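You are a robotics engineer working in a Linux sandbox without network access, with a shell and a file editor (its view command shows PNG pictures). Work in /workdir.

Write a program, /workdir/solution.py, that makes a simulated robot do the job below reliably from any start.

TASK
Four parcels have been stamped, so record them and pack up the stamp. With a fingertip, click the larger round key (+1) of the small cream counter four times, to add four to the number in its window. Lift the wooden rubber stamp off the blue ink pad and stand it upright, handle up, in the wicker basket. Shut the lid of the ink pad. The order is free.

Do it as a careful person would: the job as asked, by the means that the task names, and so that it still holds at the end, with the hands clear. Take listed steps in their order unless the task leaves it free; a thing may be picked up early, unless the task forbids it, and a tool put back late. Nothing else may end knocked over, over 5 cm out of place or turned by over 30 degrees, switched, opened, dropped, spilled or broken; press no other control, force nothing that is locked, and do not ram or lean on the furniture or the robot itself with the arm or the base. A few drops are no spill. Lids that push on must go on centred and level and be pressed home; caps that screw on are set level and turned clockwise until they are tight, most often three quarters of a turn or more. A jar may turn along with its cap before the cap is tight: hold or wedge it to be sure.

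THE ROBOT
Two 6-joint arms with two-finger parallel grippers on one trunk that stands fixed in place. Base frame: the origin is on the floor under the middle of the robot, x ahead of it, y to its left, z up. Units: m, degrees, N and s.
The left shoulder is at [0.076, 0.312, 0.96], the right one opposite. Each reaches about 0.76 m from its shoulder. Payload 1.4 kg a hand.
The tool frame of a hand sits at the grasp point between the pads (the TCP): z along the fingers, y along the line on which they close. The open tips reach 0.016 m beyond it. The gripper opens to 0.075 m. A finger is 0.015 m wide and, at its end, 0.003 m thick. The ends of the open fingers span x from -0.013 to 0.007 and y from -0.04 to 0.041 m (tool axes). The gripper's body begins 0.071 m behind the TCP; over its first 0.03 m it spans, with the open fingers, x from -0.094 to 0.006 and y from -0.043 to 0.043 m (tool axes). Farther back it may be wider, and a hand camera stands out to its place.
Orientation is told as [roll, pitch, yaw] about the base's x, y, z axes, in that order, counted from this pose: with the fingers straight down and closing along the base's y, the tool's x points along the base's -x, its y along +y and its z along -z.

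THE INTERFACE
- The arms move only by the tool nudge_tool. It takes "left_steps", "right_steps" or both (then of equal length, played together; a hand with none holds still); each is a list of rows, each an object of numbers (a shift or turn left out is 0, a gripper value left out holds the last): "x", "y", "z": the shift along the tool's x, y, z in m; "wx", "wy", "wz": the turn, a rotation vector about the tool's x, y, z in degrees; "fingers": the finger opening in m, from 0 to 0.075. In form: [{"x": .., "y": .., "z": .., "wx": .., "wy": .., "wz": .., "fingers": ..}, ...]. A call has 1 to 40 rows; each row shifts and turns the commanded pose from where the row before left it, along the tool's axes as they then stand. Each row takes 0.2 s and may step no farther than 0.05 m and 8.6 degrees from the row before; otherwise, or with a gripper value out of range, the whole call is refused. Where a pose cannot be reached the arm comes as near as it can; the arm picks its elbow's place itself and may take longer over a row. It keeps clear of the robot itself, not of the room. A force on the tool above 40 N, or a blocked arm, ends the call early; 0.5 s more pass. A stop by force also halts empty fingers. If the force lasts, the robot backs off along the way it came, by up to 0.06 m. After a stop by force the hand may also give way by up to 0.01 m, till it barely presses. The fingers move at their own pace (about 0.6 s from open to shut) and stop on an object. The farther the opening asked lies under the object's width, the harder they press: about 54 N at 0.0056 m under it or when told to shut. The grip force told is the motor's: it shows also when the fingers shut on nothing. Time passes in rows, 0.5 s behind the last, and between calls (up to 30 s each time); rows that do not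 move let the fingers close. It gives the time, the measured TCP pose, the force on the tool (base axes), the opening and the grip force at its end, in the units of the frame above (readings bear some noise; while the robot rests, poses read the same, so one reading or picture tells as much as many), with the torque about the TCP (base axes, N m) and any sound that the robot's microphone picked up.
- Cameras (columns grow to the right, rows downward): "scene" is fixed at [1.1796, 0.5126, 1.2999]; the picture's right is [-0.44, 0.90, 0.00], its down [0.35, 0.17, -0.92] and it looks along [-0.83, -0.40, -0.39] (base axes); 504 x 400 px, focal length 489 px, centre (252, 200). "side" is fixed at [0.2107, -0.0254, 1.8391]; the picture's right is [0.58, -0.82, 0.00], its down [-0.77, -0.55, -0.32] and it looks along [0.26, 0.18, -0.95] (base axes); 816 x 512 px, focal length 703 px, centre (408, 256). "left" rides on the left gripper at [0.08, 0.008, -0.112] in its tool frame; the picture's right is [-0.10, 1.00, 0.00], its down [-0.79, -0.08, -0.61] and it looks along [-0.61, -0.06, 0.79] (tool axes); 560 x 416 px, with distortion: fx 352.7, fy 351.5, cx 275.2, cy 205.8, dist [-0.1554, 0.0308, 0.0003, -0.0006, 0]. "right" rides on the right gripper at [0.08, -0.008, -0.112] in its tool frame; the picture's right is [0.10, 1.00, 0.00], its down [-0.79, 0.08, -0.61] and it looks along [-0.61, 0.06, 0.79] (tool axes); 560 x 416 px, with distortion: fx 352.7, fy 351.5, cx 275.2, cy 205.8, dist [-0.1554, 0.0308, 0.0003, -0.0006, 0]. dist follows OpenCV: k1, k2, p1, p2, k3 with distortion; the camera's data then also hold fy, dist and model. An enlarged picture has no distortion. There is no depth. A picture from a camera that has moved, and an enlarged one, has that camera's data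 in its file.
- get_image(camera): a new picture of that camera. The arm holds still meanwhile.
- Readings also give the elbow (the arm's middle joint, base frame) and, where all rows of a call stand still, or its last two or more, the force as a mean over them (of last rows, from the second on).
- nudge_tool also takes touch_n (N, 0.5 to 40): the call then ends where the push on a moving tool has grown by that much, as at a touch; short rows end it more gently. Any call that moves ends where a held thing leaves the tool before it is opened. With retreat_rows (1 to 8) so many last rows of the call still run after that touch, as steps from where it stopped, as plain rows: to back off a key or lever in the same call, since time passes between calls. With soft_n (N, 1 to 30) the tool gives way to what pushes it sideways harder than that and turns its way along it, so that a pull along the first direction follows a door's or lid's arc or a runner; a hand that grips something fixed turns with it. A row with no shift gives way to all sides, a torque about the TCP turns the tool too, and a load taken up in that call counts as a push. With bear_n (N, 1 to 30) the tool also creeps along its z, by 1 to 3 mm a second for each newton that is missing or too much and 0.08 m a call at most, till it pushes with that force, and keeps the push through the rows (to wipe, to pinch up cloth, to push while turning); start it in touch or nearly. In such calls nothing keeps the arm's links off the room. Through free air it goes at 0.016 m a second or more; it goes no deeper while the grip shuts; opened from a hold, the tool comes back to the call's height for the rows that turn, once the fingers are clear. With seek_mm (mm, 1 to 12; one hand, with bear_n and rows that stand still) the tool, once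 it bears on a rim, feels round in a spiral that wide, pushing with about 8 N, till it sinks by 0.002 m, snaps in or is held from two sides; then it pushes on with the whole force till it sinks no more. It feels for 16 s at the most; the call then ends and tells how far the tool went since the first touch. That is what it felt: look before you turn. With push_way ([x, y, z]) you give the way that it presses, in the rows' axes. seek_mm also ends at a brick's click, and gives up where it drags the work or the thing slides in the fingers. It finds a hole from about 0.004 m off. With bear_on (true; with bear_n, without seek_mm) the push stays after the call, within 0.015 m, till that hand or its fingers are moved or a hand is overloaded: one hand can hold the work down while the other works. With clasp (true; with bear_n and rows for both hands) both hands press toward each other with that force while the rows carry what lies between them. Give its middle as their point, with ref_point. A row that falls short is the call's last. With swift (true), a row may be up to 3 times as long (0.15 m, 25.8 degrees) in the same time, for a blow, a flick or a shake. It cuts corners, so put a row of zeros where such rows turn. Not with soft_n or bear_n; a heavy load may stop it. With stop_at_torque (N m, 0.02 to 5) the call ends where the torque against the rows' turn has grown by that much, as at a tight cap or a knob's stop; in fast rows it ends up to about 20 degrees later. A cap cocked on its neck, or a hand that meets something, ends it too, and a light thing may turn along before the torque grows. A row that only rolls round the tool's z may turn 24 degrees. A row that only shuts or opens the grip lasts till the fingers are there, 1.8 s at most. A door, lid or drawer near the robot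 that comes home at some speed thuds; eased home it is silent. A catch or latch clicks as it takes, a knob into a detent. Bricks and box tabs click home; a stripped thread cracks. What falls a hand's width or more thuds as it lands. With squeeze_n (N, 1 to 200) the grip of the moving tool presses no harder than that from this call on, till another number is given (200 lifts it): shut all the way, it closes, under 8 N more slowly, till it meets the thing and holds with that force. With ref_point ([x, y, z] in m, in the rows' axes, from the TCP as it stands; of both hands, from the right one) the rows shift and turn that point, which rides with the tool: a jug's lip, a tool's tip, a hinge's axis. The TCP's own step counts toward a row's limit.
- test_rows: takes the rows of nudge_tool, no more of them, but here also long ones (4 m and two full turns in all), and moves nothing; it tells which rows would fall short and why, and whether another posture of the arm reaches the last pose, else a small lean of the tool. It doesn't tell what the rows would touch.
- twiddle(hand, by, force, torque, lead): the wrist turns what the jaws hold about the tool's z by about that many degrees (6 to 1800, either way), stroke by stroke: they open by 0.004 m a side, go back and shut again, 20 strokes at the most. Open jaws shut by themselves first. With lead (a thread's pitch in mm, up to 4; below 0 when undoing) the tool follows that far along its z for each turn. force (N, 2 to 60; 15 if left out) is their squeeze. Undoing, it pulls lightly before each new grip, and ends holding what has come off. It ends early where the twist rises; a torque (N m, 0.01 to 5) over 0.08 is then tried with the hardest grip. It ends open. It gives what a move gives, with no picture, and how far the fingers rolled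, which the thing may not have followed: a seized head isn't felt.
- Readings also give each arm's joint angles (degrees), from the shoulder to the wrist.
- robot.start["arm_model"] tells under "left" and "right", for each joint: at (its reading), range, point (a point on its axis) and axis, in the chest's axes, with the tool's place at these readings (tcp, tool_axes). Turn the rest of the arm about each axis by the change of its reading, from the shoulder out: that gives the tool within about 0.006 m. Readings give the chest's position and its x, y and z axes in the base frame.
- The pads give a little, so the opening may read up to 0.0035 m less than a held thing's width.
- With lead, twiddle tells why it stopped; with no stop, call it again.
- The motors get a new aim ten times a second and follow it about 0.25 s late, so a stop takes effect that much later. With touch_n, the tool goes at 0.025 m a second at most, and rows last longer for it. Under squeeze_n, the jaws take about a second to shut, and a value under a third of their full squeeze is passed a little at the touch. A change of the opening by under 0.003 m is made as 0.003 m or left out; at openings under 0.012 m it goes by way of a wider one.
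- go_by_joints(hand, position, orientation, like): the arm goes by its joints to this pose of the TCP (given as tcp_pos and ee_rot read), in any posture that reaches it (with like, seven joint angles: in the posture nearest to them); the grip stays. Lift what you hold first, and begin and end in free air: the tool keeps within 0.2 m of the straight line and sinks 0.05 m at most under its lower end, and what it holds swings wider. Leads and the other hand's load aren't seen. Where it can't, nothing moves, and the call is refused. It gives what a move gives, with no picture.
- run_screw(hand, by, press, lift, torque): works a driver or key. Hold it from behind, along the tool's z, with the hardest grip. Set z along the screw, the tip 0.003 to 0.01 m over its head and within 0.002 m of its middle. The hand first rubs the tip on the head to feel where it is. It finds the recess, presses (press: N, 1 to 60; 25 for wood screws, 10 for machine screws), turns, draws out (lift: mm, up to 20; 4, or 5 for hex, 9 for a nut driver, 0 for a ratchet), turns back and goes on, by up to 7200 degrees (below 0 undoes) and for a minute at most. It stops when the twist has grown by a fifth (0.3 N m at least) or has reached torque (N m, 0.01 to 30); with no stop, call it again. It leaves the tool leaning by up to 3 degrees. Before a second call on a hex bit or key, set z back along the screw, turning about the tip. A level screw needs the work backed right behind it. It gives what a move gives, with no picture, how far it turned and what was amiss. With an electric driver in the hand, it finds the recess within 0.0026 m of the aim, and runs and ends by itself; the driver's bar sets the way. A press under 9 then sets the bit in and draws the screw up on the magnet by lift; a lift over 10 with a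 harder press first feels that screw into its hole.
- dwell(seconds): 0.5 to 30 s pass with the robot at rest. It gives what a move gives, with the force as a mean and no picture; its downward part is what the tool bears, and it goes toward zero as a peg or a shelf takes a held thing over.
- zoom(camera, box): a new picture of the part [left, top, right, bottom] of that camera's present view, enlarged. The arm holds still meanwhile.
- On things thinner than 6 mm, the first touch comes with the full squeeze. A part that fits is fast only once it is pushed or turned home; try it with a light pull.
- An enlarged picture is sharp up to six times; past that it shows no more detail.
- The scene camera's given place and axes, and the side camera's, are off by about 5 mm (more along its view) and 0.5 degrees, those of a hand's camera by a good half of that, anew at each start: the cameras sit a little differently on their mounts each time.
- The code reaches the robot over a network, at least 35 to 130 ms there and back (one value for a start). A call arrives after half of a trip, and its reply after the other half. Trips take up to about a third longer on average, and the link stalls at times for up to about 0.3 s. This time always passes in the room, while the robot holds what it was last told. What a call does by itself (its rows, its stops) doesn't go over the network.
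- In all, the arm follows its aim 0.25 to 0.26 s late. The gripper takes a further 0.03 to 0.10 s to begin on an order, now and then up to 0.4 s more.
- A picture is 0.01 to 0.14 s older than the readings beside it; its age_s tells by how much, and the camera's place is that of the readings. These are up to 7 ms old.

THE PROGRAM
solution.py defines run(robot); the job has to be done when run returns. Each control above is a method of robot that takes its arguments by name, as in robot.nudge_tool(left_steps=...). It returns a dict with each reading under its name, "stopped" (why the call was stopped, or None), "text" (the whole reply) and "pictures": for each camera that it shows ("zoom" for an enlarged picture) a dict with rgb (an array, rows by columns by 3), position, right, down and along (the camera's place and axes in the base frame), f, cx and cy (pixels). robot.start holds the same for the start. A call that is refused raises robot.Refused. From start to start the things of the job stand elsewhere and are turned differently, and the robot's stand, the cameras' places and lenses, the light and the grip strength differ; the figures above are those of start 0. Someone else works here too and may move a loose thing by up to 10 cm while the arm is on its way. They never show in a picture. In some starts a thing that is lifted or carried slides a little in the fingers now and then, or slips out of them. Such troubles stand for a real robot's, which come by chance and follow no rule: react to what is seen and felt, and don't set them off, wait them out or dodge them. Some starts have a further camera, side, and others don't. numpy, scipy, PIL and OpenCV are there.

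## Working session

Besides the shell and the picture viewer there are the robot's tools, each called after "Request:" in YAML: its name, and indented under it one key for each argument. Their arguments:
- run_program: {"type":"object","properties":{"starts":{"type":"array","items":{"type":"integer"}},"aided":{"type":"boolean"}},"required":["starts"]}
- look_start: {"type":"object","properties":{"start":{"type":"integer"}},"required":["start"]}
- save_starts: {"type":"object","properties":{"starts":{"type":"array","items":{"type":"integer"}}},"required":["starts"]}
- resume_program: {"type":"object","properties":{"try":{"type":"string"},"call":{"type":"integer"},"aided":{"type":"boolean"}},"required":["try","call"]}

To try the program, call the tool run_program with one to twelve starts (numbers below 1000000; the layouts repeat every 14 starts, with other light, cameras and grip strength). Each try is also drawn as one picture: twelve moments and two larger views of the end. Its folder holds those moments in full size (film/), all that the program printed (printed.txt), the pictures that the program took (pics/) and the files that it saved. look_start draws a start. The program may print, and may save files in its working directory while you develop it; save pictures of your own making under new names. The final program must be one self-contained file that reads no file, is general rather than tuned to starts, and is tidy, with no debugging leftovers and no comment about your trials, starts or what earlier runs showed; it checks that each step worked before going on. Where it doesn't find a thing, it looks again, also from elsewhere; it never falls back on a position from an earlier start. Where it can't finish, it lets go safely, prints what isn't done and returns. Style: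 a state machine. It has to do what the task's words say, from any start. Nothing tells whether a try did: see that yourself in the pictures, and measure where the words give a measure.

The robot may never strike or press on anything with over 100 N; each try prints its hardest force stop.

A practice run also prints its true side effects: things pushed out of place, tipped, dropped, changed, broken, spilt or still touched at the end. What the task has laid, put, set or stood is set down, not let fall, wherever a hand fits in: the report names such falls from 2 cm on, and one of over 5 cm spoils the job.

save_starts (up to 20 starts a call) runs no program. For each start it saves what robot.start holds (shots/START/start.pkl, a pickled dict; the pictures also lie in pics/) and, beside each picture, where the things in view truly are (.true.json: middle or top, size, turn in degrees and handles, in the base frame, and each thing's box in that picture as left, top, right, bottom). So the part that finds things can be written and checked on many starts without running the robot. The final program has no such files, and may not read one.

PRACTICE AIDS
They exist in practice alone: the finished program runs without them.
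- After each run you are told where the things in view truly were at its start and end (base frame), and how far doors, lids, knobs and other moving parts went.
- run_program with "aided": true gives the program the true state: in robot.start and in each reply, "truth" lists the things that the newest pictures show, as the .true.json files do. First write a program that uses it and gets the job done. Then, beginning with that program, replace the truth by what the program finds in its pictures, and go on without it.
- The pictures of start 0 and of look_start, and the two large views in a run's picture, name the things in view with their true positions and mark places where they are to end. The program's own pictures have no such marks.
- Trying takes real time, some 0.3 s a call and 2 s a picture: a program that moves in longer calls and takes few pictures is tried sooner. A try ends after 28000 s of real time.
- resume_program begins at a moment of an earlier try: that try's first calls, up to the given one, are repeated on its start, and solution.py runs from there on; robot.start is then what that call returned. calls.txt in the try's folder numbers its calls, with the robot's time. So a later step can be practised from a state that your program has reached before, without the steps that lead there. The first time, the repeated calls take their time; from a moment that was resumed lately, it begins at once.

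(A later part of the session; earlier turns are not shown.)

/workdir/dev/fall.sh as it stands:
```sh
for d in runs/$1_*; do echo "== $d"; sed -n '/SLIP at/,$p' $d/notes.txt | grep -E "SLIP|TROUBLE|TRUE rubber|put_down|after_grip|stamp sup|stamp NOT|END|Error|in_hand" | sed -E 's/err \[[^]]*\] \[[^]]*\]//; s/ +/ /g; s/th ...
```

Request:
run_program:
  starts: [1,2,3,6,9,10]
  aided: true

```text
start 1: the program ran to its end; ended at 299 s after 175 calls; force stops 0; side effects: none; picture: runs/032_start1/film.png
truly, at the start (base frame, m): row key of the counter middle [0.442, 0.158, 0.8], slid to -0.0 (shut 0.0, open 0.002); rubber stamp middle [0.43, -0.116, 0.831], turned -90.0 degrees; work basket top [0.405, -0.359, 0.788], turned 74.0 degrees; lid of the ink pad middle [0.481, -0.116, 0.822], turned to 105.1 degrees (shut 0.0, open 180.0); work basket middle [0.405, -0.359, 0.83], turned 74.0 degrees; ink pad middle [0.43, -0.116, 0.786], turned -90.0 degrees; zero key of the counter middle [0.436, 0.134, 0.8], slid to -0.0 (shut 0.0, open 0.002); row counter middle [0.46, 0.15, 0.79], turned -90.0 degrees; lever of the button press middle [0.643, 0.532, 1.087], turned to -0.0 degrees (shut 0.0, open 62.0)
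truly, at the end (base frame, m): row key of the counter middle [0.442, 0.158, 0.8], slid to -0.0 (shut 0.0, open 0.002); rubber stamp middle [0.396, -0.354, 0.827], turned -137.0 degrees; work basket top [0.405, -0.359, 0.788], turned 74.0 degrees; lid of the ink pad middle [0.477, -0.101, 0.783], turned to 180.0 degrees (shut 0.0, open 180.0); work basket middle [0.405, -0.359, 0.83], turned 74.0 degrees; ink pad middle [0.407, -0.116, 0.786], turned -78.0 degrees; row counter middle [0.46, 0.15, 0.79], turned -90.0 degrees; lever of the button press middle [0.643, 0.532, 1.087], turned to -0.0 degrees (shut 0.0, open 62.0)
truly, parts that move: row key of the counter slides from 0 (shut) to 2 (open) mm: -0 at the start, -0 to -0 on the way, -0 at the end; lid of the ink pad turns from 0 (shut) to 180 (open) degrees: 105.1 at the start, 105.1 to 180 on the way, 180 at the end; zero key of the counter slides from 0 (shut) to 2 (open) mm: -0 at the start, -0 to -0 on the way, -0 at the end; lever of the button press turns from 0 (shut) to 62 (open) degrees: -0 at the start, -0 to -0 on the way, -0 at the end; kitchen scale tare button slides from 0 (shut) to 2 (open) mm: -0 at the start, -0 to -0 on the way, -0 at the end
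CARRY_STAMP: the right hand did not get there: slipped
CARRY_STAMP: the basket is not where it was
FIND_BASKET: the right hand did not get there: slipped
Not done: the lid of the ink pad is not shut; 0 instead of 4 have been added to the counter.

start 2: the program ran to its end; ended at 231 s after 142 calls; force stops 0; side effects: stamp was dropped, not set down; rubber stamp was let fall 9 cm into its place; picture: runs/032_start2/film.png
truly, at the start (base frame, m): row key of the counter middle [0.442, 0.258, 0.8], slid to -0.0 (shut 0.0, open 0.002); rubber stamp middle [0.43, -0.104, 0.831], turned -90.0 degrees; work basket top [0.442, -0.358, 0.788], turned -143.0 degrees; lid of the ink pad middle [0.481, -0.104, 0.822], turned to 105.1 degrees (shut 0.0, open 180.0); zero key of the counter middle [0.436, 0.234, 0.8], slid to -0.0 (shut 0.0, open 0.002); row counter middle [0.46, 0.25, 0.79], turned -90.0 degrees; ink pad middle [0.43, -0.104, 0.786], turned -90.0 degrees; work basket middle [0.442, -0.358, 0.83], turned -143.0 degrees
truly, at the end (base frame, m): row key of the counter middle [0.442, 0.258, 0.8], slid to -0.0 (shut 0.0, open 0.002); rubber stamp middle [0.462, -0.362, 0.827], turned -157.0 degrees; work basket top [0.458, -0.366, 0.788], turned -143.0 degrees; lid of the ink pad middle [0.482, -0.105, 0.822], turned to 105.2 degrees (shut 0.0, open 180.0); work basket middle [0.458, -0.366, 0.83], turned -143.0 degrees; zero key of the counter middle [0.436, 0.234, 0.8], slid to -0.0 (shut 0.0, open 0.002); row counter middle [0.46, 0.25, 0.79], turned -90.0 degrees; ink pad middle [0.431, -0.105, 0.786], turned -90.0 degrees; lever of the button press middle [0.643, 0.632, 1.087], turned to -0.0 degrees (shut 0.0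, open 62.0)
truly, parts that move: row key of the counter slides from 0 (shut) to 2 (open) mm: -0 at the start, -0 to -0 on the way, -0 at the end; lid of the ink pad turns from 0 (shut) to 180 (open) degrees: 105.1 at the start, 105.1 to 105.2 on the way, 105.2 at the end; zero key of the counter slides from 0 (shut) to 2 (open) mm: -0 at the start, -0 to -0 on the way, -0 at the end; lever of the button press turns from 0 (shut) to 62 (open) degrees: -0 at the start, -0 to -0 on the way, -0 at the end; kitchen scale tare button slides from 0 (shut) to 2 (open) mm: -0 at the start, -0 to -0 on the way, -0 at the end
CARRY_STAMP: the right hand did not get there: slipped
SET_STAMP: the right hand did not get there: slipped
GRIP_STAMP: a pose lies out of the right hand's reach
CARRY_STAMP: the basket is not where it was
Not done: the lid of the ink pad is not shut; 0 instead of 4 have been added to the counter.

start 3: the program ran to its end; ended at 339 s after 155 calls; force stops 0; side effects: stamp tipped; stamp was dropped, not set down; rubber stamp was let fall 15 cm into its place; picture: runs/032_start3/film.png
truly, at the start (base frame, m): row key of the counter middle [0.442, 0.208, 0.8], slid to -0.0 (shut 0.0, open 0.002); rubber stamp middle [0.509, 0.03, 0.831], turned -90.0 degrees; work basket top [0.462, -0.176, 0.788], turned -152.0 degrees; lid of the ink pad middle [0.56, 0.03, 0.822], turned to 105.1 degrees (shut 0.0, open 180.0); work basket middle [0.462, -0.176, 0.83], turned -152.0 degrees; ink pad middle [0.509, 0.03, 0.786], turned -90.0 degrees; zero key of the counter middle [0.436, 0.184, 0.8], slid to -0.0 (shut 0.0, open 0.002); lever of the button press middle [0.643, 0.582, 1.087], turned to -0.0 degrees (shut 0.0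, open 62.0); row counter middle [0.46, 0.2, 0.79], turned -90.0 degrees
truly, at the end (base frame, m): row key of the counter middle [0.442, 0.208, 0.8], slid to -0.0 (shut 0.0, open 0.002); rubber stamp middle [0.517, -0.039, 0.803], turned 2.0 degrees; work basket top [0.474, -0.172, 0.788], turned -153.0 degrees; lid of the ink pad middle [0.562, 0.033, 0.822], turned to 105.5 degrees (shut 0.0, open 180.0); zero key of the counter middle [0.436, 0.184, 0.8], slid to -0.0 (shut 0.0, open 0.002); row counter middle [0.46, 0.2, 0.79], turned -90.0 degrees; work basket middle [0.474, -0.172, 0.83], turned -153.0 degrees; lever of the button press middle [0.643, 0.582, 1.087], turned to -0.0 degrees (shut 0.0, open 62.0)
truly, parts that move: row key of the counter slides from 0 (shut) to 2 (open) mm: -0 at the start, -0 to -0 on the way, -0 at the end; lid of the ink pad turns from 0 (shut) to 180 (open) degrees: 105.1 at the start, 105.1 to 105.5 on the way, 105.5 at the end; zero key of the counter slides from 0 (shut) to 2 (open) mm: -0 at the start, -0 to -0 on the way, -0 at the end; lever of the button press turns from 0 (shut) to 62 (open) degrees: -0 at the start, -0 to -0 on the way, -0 at the end; kitchen scale tare button slides from 0 (shut) to 2 (open) mm: -0 at the start, -0 to -0 on the way, -0 at the end; ram of the button press slides from 0 (shut) to 48 (open) mm: 0 at the start, 0 to 0 on the way, 0 at the end
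CARRY_STAMP: the right hand did not get there: slipped
CARRY_STAMP: the right hand did not get there: slipped
CHECK_STAMP: the stamp is nowhere to be seen
Not done: the stamp does not stand in the basket; the lid of the ink pad is not shut; 0 instead of 4 have been added to the counter.

start 6: the program ran to its end; ended at 249 s after 169 calls; force stops 0; side effects: stamp was dropped, not set down; rubber stamp was let fall 14 cm into its place; picture: runs/032_start6/film.png
truly, at the start (base frame, m): row key of the counter middle [0.492, 0.208, 0.8], slid to -0.0 (shut 0.0, open 0.002); rubber stamp middle [0.48, -0.082, 0.831], turned -90.0 degrees; work basket top [0.537, -0.363, 0.788], turned 150.0 degrees; lid of the ink pad middle [0.531, -0.082, 0.822], turned to 105.1 degrees (shut 0.0, open 180.0); ink pad middle [0.48, -0.082, 0.786], turned -90.0 degrees; work basket middle [0.537, -0.363, 0.83], turned 150.0 degrees; zero key of the counter middle [0.486, 0.184, 0.8], slid to -0.0 (shut 0.0, open 0.002); row counter middle [0.51, 0.2, 0.79], turned -90.0 degrees; lever of the button press middle [0.693, 0.582, 1.087], turned to -0.0 degrees (shut 0.0, open 62.0)
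truly, at the end (base frame, m): row key of the counter middle [0.492, 0.208, 0.8], slid to -0.0 (shut 0.0, open 0.002); rubber stamp middle [0.547, -0.359, 0.827], turned -65.0 degrees; work basket top [0.547, -0.363, 0.788], turned 148.0 degrees; lid of the ink pad middle [0.534, -0.103, 0.822], turned to 107.1 degrees (shut 0.0, open 180.0); work basket middle [0.547, -0.363, 0.83], turned 148.0 degrees; zero key of the counter middle [0.486, 0.184, 0.8], slid to -0.0 (shut 0.0, open 0.002); row counter middle [0.51, 0.2, 0.79], turned -90.0 degrees; ink pad middle [0.482, -0.104, 0.786], turned -88.0 degrees
truly, parts that move: row key of the counter slides from 0 (shut) to 2 (open) mm: -0 at the start, -0 to -0 on the way, -0 at the end; lid of the ink pad turns from 0 (shut) to 180 (open) degrees: 105.1 at the start, 105.1 to 107.1 on the way, 107.1 at the end; zero key of the counter slides from 0 (shut) to 2 (open) mm: -0 at the start, -0 to -0 on the way, -0 at the end; lever of the button press turns from 0 (shut) to 62 (open) degrees: -0 at the start, -0 to -0 on the way, -0 at the end; kitchen scale tare button slides from 0 (shut) to 2 (open) mm: -0 at the start, -0 to -0 on the way, -0 at the end
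CARRY_STAMP: the right hand did not get there: slipped
SET_STAMP: the right hand did not get there: slipped
Not done: the lid of the ink pad is not shut; 0 instead of 4 have been added to the counter.

start 9: the program ran to its end; ended at 205 s after 76 calls; force stops 0; side effects: stamp tipped; stamp was dropped, not set down; picture: runs/032_start9/film.png
truly, at the start (base frame, m): row key of the counter middle [0.492, 0.158, 0.8], slid to -0.0 (shut 0.0, open 0.002); rubber stamp middle [0.508, -0.02, 0.831], turned -90.0 degrees; work basket top [0.514, -0.266, 0.788], turned -61.0 degrees; lid of the ink pad middle [0.559, -0.02, 0.822], turned to 105.1 degrees (shut 0.0, open 180.0); work basket middle [0.514, -0.266, 0.83], turned -61.0 degrees; ink pad middle [0.508, -0.02, 0.786], turned -90.0 degrees; zero key of the counter middle [0.486, 0.134, 0.8], slid to -0.0 (shut 0.0, open 0.002); lever of the button press middle [0.693, 0.532, 1.087], turned to -0.0 degrees (shut 0.0, open 62.0)
truly, at the end (base frame, m): row key of the counter middle [0.492, 0.158, 0.8], slid to -0.0 (shut 0.0, open 0.002); rubber stamp middle [0.512, -0.319, 0.811], turned 99.0 degrees; work basket top [0.514, -0.266, 0.788], turned -61.0 degrees; lid of the ink pad middle [0.559, -0.02, 0.822], turned to 105.1 degrees (shut 0.0, open 180.0); work basket middle [0.514, -0.266, 0.83], turned -61.0 degrees; zero key of the counter middle [0.486, 0.134, 0.8], slid to -0.0 (shut 0.0, open 0.002); row counter middle [0.51, 0.15, 0.79], turned -90.0 degrees; lever of the button press middle [0.693, 0.532, 1.087], turned to -0.0 degrees (shut 0.0, open 62.0)
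truly, parts that move: row key of the counter slides from 0 (shut) to 2 (open) mm: -0 at the start, -0 to -0 on the way, -0 at the end; lid of the ink pad turns from 0 (shut) to 180 (open) degrees: 105.1 at the start, 105.1 to 105.1 on the way, 105.1 at the end; zero key of the counter slides from 0 (shut) to 2 (open) mm: -0 at the start, -0 to -0 on the way, -0 at the end; lever of the button press turns from 0 (shut) to 62 (open) degrees: -0 at the start, -0 to -0 on the way, -0 at the end; kitchen scale tare button slides from 0 (shut) to 2 (open) mm: -0 at the start, -0 to -0 on the way, -0 at the end; ram of the button press slides from 0 (shut) to 48 (open) mm: 0 at the start, 0 to 0 on the way, 0 at the end
CARRY_STAMP: the right hand did not get there: slipped
CHECK_STAMP: the stamp is nowhere to be seen
Not done: the stamp does not stand in the basket; the lid of the ink pad is not shut; 0 instead of 4 have been added to the counter.

start 10: the program ran to its end; ended at 311 s after 197 calls; force stops 0; side effects: none; picture: runs/032_start10/film.png
truly, at the start (base frame, m): row key of the counter middle [0.492, 0.208, 0.8], slid to -0.0 (shut 0.0, open 0.002); rubber stamp middle [0.48, 0.068, 0.831], turned -90.0 degrees; work basket top [0.508, -0.299, 0.788], turned 42.0 degrees; lid of the ink pad middle [0.531, 0.068, 0.822], turned to 105.1 degrees (shut 0.0, open 180.0); zero key of the counter middle [0.486, 0.184, 0.8], slid to -0.0 (shut 0.0, open 0.002); ink pad middle [0.48, 0.068, 0.786], turned -90.0 degrees; row counter middle [0.51, 0.2, 0.79], turned -90.0 degrees; work basket middle [0.508, -0.299, 0.83], turned 42.0 degrees
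truly, at the end (base frame, m): row key of the counter middle [0.492, 0.208, 0.8], slid to -0.0 (shut 0.0, open 0.002); rubber stamp middle [0.506, -0.304, 0.827], turned 12.0 degrees; work basket top [0.509, -0.301, 0.788], turned 42.0 degrees; lid of the ink pad middle [0.532, 0.068, 0.822], turned to 105.2 degrees (shut 0.0, open 180.0); work basket middle [0.509, -0.301, 0.83], turned 42.0 degrees; zero key of the counter middle [0.486, 0.184, 0.8], slid to -0.0 (shut 0.0, open 0.002); row counter middle [0.51, 0.2, 0.79], turned -90.0 degrees; ink pad middle [0.481, 0.067, 0.786], turned -90.0 degrees
truly, parts that move: row key of the counter slides from 0 (shut) to 2 (open) mm: -0 at the start, -0 to -0 on the way, -0 at the end; lid of the ink pad turns from 0 (shut) to 180 (open) degrees: 105.1 at the start, 105.1 to 105.2 on the way, 105.2 at the end; zero key of the counter slides from 0 (shut) to 2 (open) mm: -0 at the start, -0 to -0 on the way, -0 at the end; kitchen scale tare button slides from 0 (shut) to 2 (open) mm: -0 at the start, -0 to -0 on the way, -0 at the end; lever of the button press turns from 0 (shut) to 62 (open) degrees: -0 at the start, -0 to -0 on the way, -0 at the end; ram of the button press slides from 0 (shut) to 48 (open) mm: 0 at the start, 0 to 0 on the way, 0 at the end
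CARRY_STAMP: the right hand did not get there: slipped
GRIP_STAMP: there is no way for the hand from the stamp to the basket
CARRY_STAMP: the right hand did not get there: slipped
Not done: the lid of the ink pad is not shut; 0 instead of 4 have been added to the counter.
```

```bash
cd /workdir && bash dev/fall.sh 032 24
```

```text
== runs/032_start1
 SLIP at [ 431.1 -204.2 976.4]
 TROUBLE slipped []
 29 r stamp sup 0.94 [ 434.3 -145.7 807.9] yaw -1 tilt 89 grip-knob [ 28.2 -17.7 -159.1]
 31 r stamp sup 0.94 [ 434.1 -143.9 808.5] yaw -0 tilt 89 grip-knob [-11.6 -9.2 -66.1]
 37 r stamp sup 0.81 [ 432.9 -144.6 807.9] yaw 6 tilt 88 grip-knob [ -9.1 -5.5 -18. ]
 43 r stamp sup 0.83 [ 433.6 -145.5 809.1] yaw 18 tilt 87 grip-knob [ -8.2 -4.8 -16.3]
 49 r stamp sup 0.82 [ 433.6 -146.5 808.9] yaw 20 tilt 87 grip-knob [ -8.2 -7.3 -23.5]
 TRUE  [0.451, -0.106, 0.808] -28.0 89 
 TRUE  [0.45, -0.107, 0.96] -29.0 76 
 in_hand failed
 after_grip RIGHT_STAMP psi 69
 TRUE  [0.434, -0.117, 0.883] -85.0 4 
 TRUE  [0.433, -0.117, 0.855] -86.0 4 
 TRUE  [0.431, -0.12, 0.852] -86.0 4 
 TRUE  [0.433, -0.118, 0.856] -86.0 4 
 TRUE  [0.434, -0.117, 0.86] -86.0 5 
 put_down lean 0 tool tilt 69 yaw 159
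 TRUE  [0.433, -0.118, 0.84] -86.0 4 
 TRUE  [0.433, -0.118, 0.834] -86.0 4 
 TRUE  [0.436, -0.114, 0.831] -86.0 0 
 71 r stamp sup 0.95 [ 442.3 -119.1 792. ] yaw 1 tilt 0 grip-knob [ -8.2 2.9 -111.3]
 73 r stamp sup 0.85 [ 446. -116.7 792. ] yaw 1 tilt 0 grip-knob [ -3.3 1. -51.4]
 77 r stamp sup 0.79 [ 445.2 -114.9 792. ] yaw 0 tilt 0 grip-knob [-0.9 -1.4 -0.4]
 TRUE  [0.436, -0.113, 0.961] -86.0 1 
== runs/032_start10
 SLIP at [ 456.4 -270.8 976.8]
 TROUBLE slipped []
 (1 x not seen)
 32 r stamp sup 0.78 [ 466.9 -212.3 795.6] yaw 104 tilt 88 grip-knob [ -42.7 -110.8 -141.3]
 34 r stamp sup 0.76 [ 466.6 -204.8 798.2] yaw 9 tilt 91 grip-knob [ -19.3 -27.7 -132. ]
 37 r stamp sup 0.89 [ 454. -208.5 799.6] yaw -18 tilt 94 grip-knob [ 17.5 -16.5 -66.3]
 43 r stamp sup 0.82 [ 454.8 -210.6 802.3] yaw -24 tilt 97 grip-knob [ 2.7 -2.3 -17.9]
 49 r stamp sup 0.82 [ 454.8 -211.2 803.6] yaw -23 tilt 97 grip-knob [ 2. -2.6 -16.8]
 55 r stamp sup 0.82 [ 454.8 -211. 803.8] yaw -25 tilt 97 grip-knob [ 1.5 -2.6 -16. ]
 TRUE  [0.433, -0.176, 0.796] -138.0 89 
 TRUE  [0.425, -0.185, 0.961] -138.0 89 
 in_hand failed
 after_grip RIGHT_STAMP psi 56
 TRUE  [0.485, 0.049, 0.883] 94.0 10 
 TRUE  [0.486, 0.053, 0.85] 94.0 10 
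 TRUE  [0.486, 0.054, 0.845] 94.0 9 
 TRUE  [0.487, 0.055, 0.848] 94.0 9 
 put_down lean 0 tool tilt 56 yaw 173
 TRUE  [0.486, 0.054, 0.834] 94.0 10 
 TRUE  [0.494, 0.056, 0.831] 94.0 0 
 73 r stamp sup 0.92 [492.9 48.6 792. ] yaw 2 tilt 0 grip-knob [ -5.4 9.3 -107.1]
 TROUBLE there is no way for the hand from the stamp to the basket []
 87 r stamp sup 0.91 [492.4 50. 792. ] yaw 3 tilt 0 grip-knob [ 4.6 10.6 -111.2]
 89 r stamp sup 0.88 [489.2 52.9 792. ] yaw 2 tilt 0 grip-knob [ -5.5 -5. -56.8]
== runs/032_start2
 SLIP at [ 441.3 -240.8 978.1]
 TROUBLE slipped []
 29 r stamp sup 0.78 [ 442.1 -232.6 780. ] yaw -38 tilt 0 grip-knob [ -46. 116.8 -107.4]
 31 r stamp sup 0.68 [ 447.4 -236.2 780. ] yaw 145 tilt 0 grip-knob [ 1.4 2.9 -110. ]
 33 r stamp sup 0.73 [ 435.5 -236.6 780. ] yaw 145 tilt 0 grip-knob [-11.4 6.9 -47.2]
 37 r stamp sup 0.67 [ 436.5 -237.6 780. ] yaw 145 tilt 0 grip-knob [2.4 0.3 0.5]
 TRUE  [0.434, -0.235, 0.96] -124.0 1 
 after_grip CARRY_STAMP psi 35
 TRUE  [0.373, -0.302, 0.966] -127.0 1 
 TRUE  [0.468, -0.373, 0.804] -35.0 89 
 SLIP at [ 456.1 -381.6 987.3]
 TROUBLE slipped []
 (1 x not seen)
 50 r stamp sup 0.86 [ 439.7 -416.9 804.1] yaw 118 tilt 89 grip-knob [ 5.3 -21.9 -148.6]
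 52 r stamp sup 0.79 [ 449.8 -405. 803.5] yaw 111 tilt 88 grip-knob [-16.1 5.3 -69.2]
 TROUBLE a pose lies out of the right hand's reach []
 (1 x not seen)
 61 r stamp sup 0.84 [ 437.9 -412.6 805.2] yaw 114 tilt 88 grip-knob [ -12. -9.7 -126. ]
 63 r stamp sup 0.79 [ 445.9 -416.9 805.4] yaw 56 tilt 88 grip-knob [ -3.1 3.9 -67.2]
 69 r stamp sup 0.80 [ 446.1 -412.9 804.7] yaw 11 tilt 89 grip-knob [ -2.8 -6.4 -13.2]
 75 r stamp sup 0.81 [ 447.6 -411.2 804.3] yaw -14 tilt 90 grip-knob [ -3.2 -5.8 -13.1]
 TRUE  [0.474, -0.372, 0.804] -35.0 89 
 81 r stamp sup 0.79 [ 450.5 -411.3 804.1] yaw 15 tilt 89 grip-knob [ -3.4 -4.8 -13.4]
 TRUE  [0.48, -0.374, 0.804] -37.0 89 
== runs/032_start3
 SLIP at [ 410.1 -147.9 975.2]
 TROUBLE slipped []
 (1 x not seen)
 31 r stamp sup 0.78 [ 433.8 -130.4 806.3] yaw 167 tilt 91 grip-knob [ 51.5 34.3 -170.6]
 33 r stamp sup 0.78 [ 434.5 -136.3 804.8] yaw 140 tilt 91 grip-knob [ 12.4 19.5 -134.6]
 35 r stamp sup 0.85 [ 432.4 -142. 804.7] yaw 82 tilt 91 grip-knob [ -4.3 4.1 -68.9]
 TRUE  [0.484, -0.155, 0.805] -118.0 89 
 (3 x not seen)
 TRUE  [0.482, -0.157, 0.804] -123.0 89 
 TRUE  [0.477, -0.159, 0.961] -123.0 85 
 in_hand failed
 after_grip RIGHT_STAMP psi 101
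 TRUE  [0.53, 0.037, 0.901] -82.0 28 
 TRUE  [0.528, 0.035, 0.865] -83.0 28 
 TRUE  [0.527, 0.036, 0.858] -83.0 28 
 put_down lean 30 tool tilt 71 yaw -178
 TRUE  [0.528, 0.037, 0.849] -83.0 28 
 TRUE  [0.527, 0.036, 0.844] -83.0 28 
 TRUE  [0.528, 0.037, 0.838] -83.0 28 
 TRUE  [0.513, 0.038, 0.835] -80.0 9 
 TRUE  [0.51, 0.044, 0.831] -80.0 0 
 TRUE  [0.501, 0.044, 0.831] -63.0 0 
 75 r stamp sup 0.89 [507.3 53. 792. ] yaw 33 tilt 0 grip-knob [ 22.1 -3.1 -121.8]
 77 r stamp sup 0.88 [507.3 51.4 792. ] yaw 34 tilt 0 grip-knob [ 6.1 -0.5 -104.4]
== runs/032_start6
 SLIP at [ 501.1 -371.5 972.2]
 TROUBLE slipped []
 (1 x not seen)
 31 r stamp sup 0.80 [ 510.9 -350.4 788. ] yaw -19 tilt 0 grip-knob [ -3. -22. -111.1]
 33 r stamp sup 0.79 [ 517.2 -345.6 788. ] yaw -18 tilt 0 grip-knob [ -2.7 -6.7 -64.1]
 37 r stamp sup 0.73 [ 516.1 -347.5 788. ] yaw -18 tilt 0 grip-knob [-1. 1.3 0.5]
 TRUE  [0.507, -0.349, 0.965] -108.0 7 
 after_grip CARRY_STAMP psi 9
 TRUE  [0.513, -0.36, 0.966] -110.0 9 
 TRUE  [0.575, -0.385, 0.804] -118.0 89 
 SLIP at [ 539.6 -361.1 962.1]
 TROUBLE slipped []
 (1 x not seen)
 51 r stamp sup 0.82 [ 536.6 -368.1 805.7] yaw 31 tilt 90 grip-knob [ 25.5 30.2 -163.9]
 53 r stamp sup 0.86 [ 538.4 -367.5 804.5] yaw -174 tilt 90 grip-knob [ 18.1 8.2 -136.3]
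 55 r stamp sup 0.83 [ 540.4 -366.7 804.3] yaw -116 tilt 90 grip-knob [ -5.7 -1.5 -65.6]
 TRUE  [0.58, -0.385, 0.804] -120.0 89 
 61 r stamp sup 0.73 [ 547.5 -369. 805.3] yaw -166 tilt 91 grip-knob [ -7.9 3. -21.1]
 TRUE  [0.584, -0.385, 0.807] -121.0 93 
 TRUE  [0.584, -0.385, 0.807] -121.0 92 
 67 r stamp sup 0.76 [ 552.8 -368.5 805.6] yaw 170 tilt 91 grip-knob [-10.7 -0.5 -21. ]
 TRUE  [0.585, -0.386, 0.809] -121.0 94 
 TRUE  [0.583, -0.385, 0.805] -121.0 90 
 73 r stamp sup 0.81 [ 546. -367.8 805.1] yaw -159 tilt 91 grip-knob [-16.3 -0.8 -28.4]
== runs/032_start9
 SLIP at [ 498.6 -265.5 979.8]
 TROUBLE slipped []
 (11 x not seen)
 51 r stamp sup 0.65 [608.3 23.9 790.4] yaw -0 tilt 46 grip-knob [ 160. 16.8 -251.6]
 (7 x not seen)
 68 l stamp sup 0.64 [321.2 506.8 791.7] yaw 179 tilt 68 grip-knob [ -69.7 -176.5 -201.8]
 (1 x not seen)
 TROUBLE the stamp is nowhere to be seen []
END call 76 t 205.1 cpu 78.9
```

```bash
cd /workdir; grep -E "lid of|ink pad|^[A-Z]|SLIP" runs/032_start1/notes.txt | cut -c1-90 | sed -n 5,40p; sed -n '/SLIP/,$p' runs/032_start3/notes.txt | tac | sed '/SLIP/q' | tac | grep -E "stamp|basket sup" | cut -c1-90 | head -8;  sed -n '/SLIP/,$p' runs/032_start9/notes.txt | grep -E "stamp|basket" | cut -c1-90 | head -8
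```

```text
GRIP_STAMP call 12 t 19.6 cpu 5.5
DROP ROW 1
CARRY_STAMP call 23 t 32.7 cpu 7.2
   TRUE lid of the ink pad [0.491, -0.117, 0.816] None None 123.5
   SLIP at [ 431.1 -204.2  976.4]
FIND_BASKET call 25 t 38.4 cpu 7.3
FIND_STAMP call 27 t 40.8 cpu 7.6
GRIP_STAMP call 29 t 44.0 cpu 13.8
RIGHT_STAMP call 57 t 78.3 cpu 17.0
CHECK_STAMP call 69 t 97.8 cpu 17.5
GRIP_STAMP call 71 t 101.5 cpu 18.2
DROP ROW 7
CARRY_STAMP call 80 t 115.5 cpu 20.1
FIND_BASKET call 83 t 119.8 cpu 20.5
   SLIP at [431.3  46.4 998.4]
FIND_BASKET call 85 t 125.0 cpu 20.6
FIND_STAMP call 95 t 150.4 cpu 23.0
CHECK_STAMP call 97 t 153.3 cpu 26.9
GRIP_STAMP call 101 t 167.7 cpu 29.2
RIGHT_STAMP call 114 t 186.9 cpu 32.1
   TRUE lid of the ink pad [0.469, -0.103, 0.813] None None 130.0
   TRUE ink pad [0.407, -0.116, 0.786] -78.0 0 
   TRUE lid of the ink pad [0.478, -0.101, 0.793] None None 164.7
CHECK_STAMP call 123 t 206.6 cpu 32.7
GRIP_STAMP call 127 t 217.3 cpu 39.1
RIGHT_STAMP call 134 t 228.5 cpu 41.0
   TRUE lid of the ink pad [0.478, -0.101, 0.788] None None 172.5
   TRUE lid of the ink pad [0.478, -0.101, 0.783] None None 180.0
CHECK_STAMP call 143 t 248.4 cpu 41.4
GRIP_STAMP call 157 t 271.2 cpu 44.6
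CARRY_STAMP call 164 t 282.7 cpu 45.9
SET_STAMP call 166 t 285.7 cpu 46.4
CHECK_STAMP call 172 t 295.1 cpu 46.5
PARK call 174 t 296.9 cpu 47.1
END call 175 t 299.4 cpu 47.1
  92 r basket sup 0.80 [ 471.5 -151.9  780. ] yaw 36   err [-0.4 -0.  -1.7] [-1.6 -0.5  0.
  94 stamp NOT SEEN [0.36, 0.46, 0.3, 0.36, 0.32, 0.4]
  96 stamp NOT SEEN [0.24, 0.43, 0.41, 0.31, 0.35, 0.27]
  98 r basket sup 0.75 [ 474.4 -168.8  780. ] yaw 34   err [1.4 0.1 3.3] [-1.  -0.4  0.5] 
  98 stamp NOT SEEN [0.59, 0.5, 0.24, 0.31, 0.42, 0.58]
  101 r basket sup 0.85 [ 472.2 -167.1  780. ] yaw 34   err [1.4 0.1 3.3] [-1.  -0.4  0.5]
  101 stamp NOT SEEN [0.1, 0.37, 0.25, 0.43, 0.4, 0.14]
  103 stamp NOT SEEN [0.49, 0.22, 0.26, 0.36, 0.45, 0.25]
  23 r basket sup 0.91 [ 517.1 -264.8  780. ] yaw -60   err [0.4 0.  1.1] [-0.3  2.2  0.1]
  25 stamp NOT SEEN [0.33, 0.24, 0.28, 0.18, 0.27, 0.2]
  27 stamp NOT SEEN [0.0, 0.0, 0.0, 0.39, 0.33, 0.27]
  29 r basket sup 0.85 [ 520.4 -271.3  780. ] yaw 121   err [1.6 0.  4.5] [-0.3  3.4  0.1]
  29 stamp NOT SEEN [0.2, 0.24, 0.23, 0.18, 0.7, 0.72]
  32 r basket sup 0.78 [ 522. -260.  780.] yaw 122   err [1.6 0.  4.5] [-0.3  3.4  0.1] 
  32 stamp NOT SEEN [0.14, 0.08, 0.37, 0.17, 0.32, 0.08]
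  34 stamp NOT SEEN [0.0, 0.31, 0.31, 0.25, 0.3, 0.39]
```

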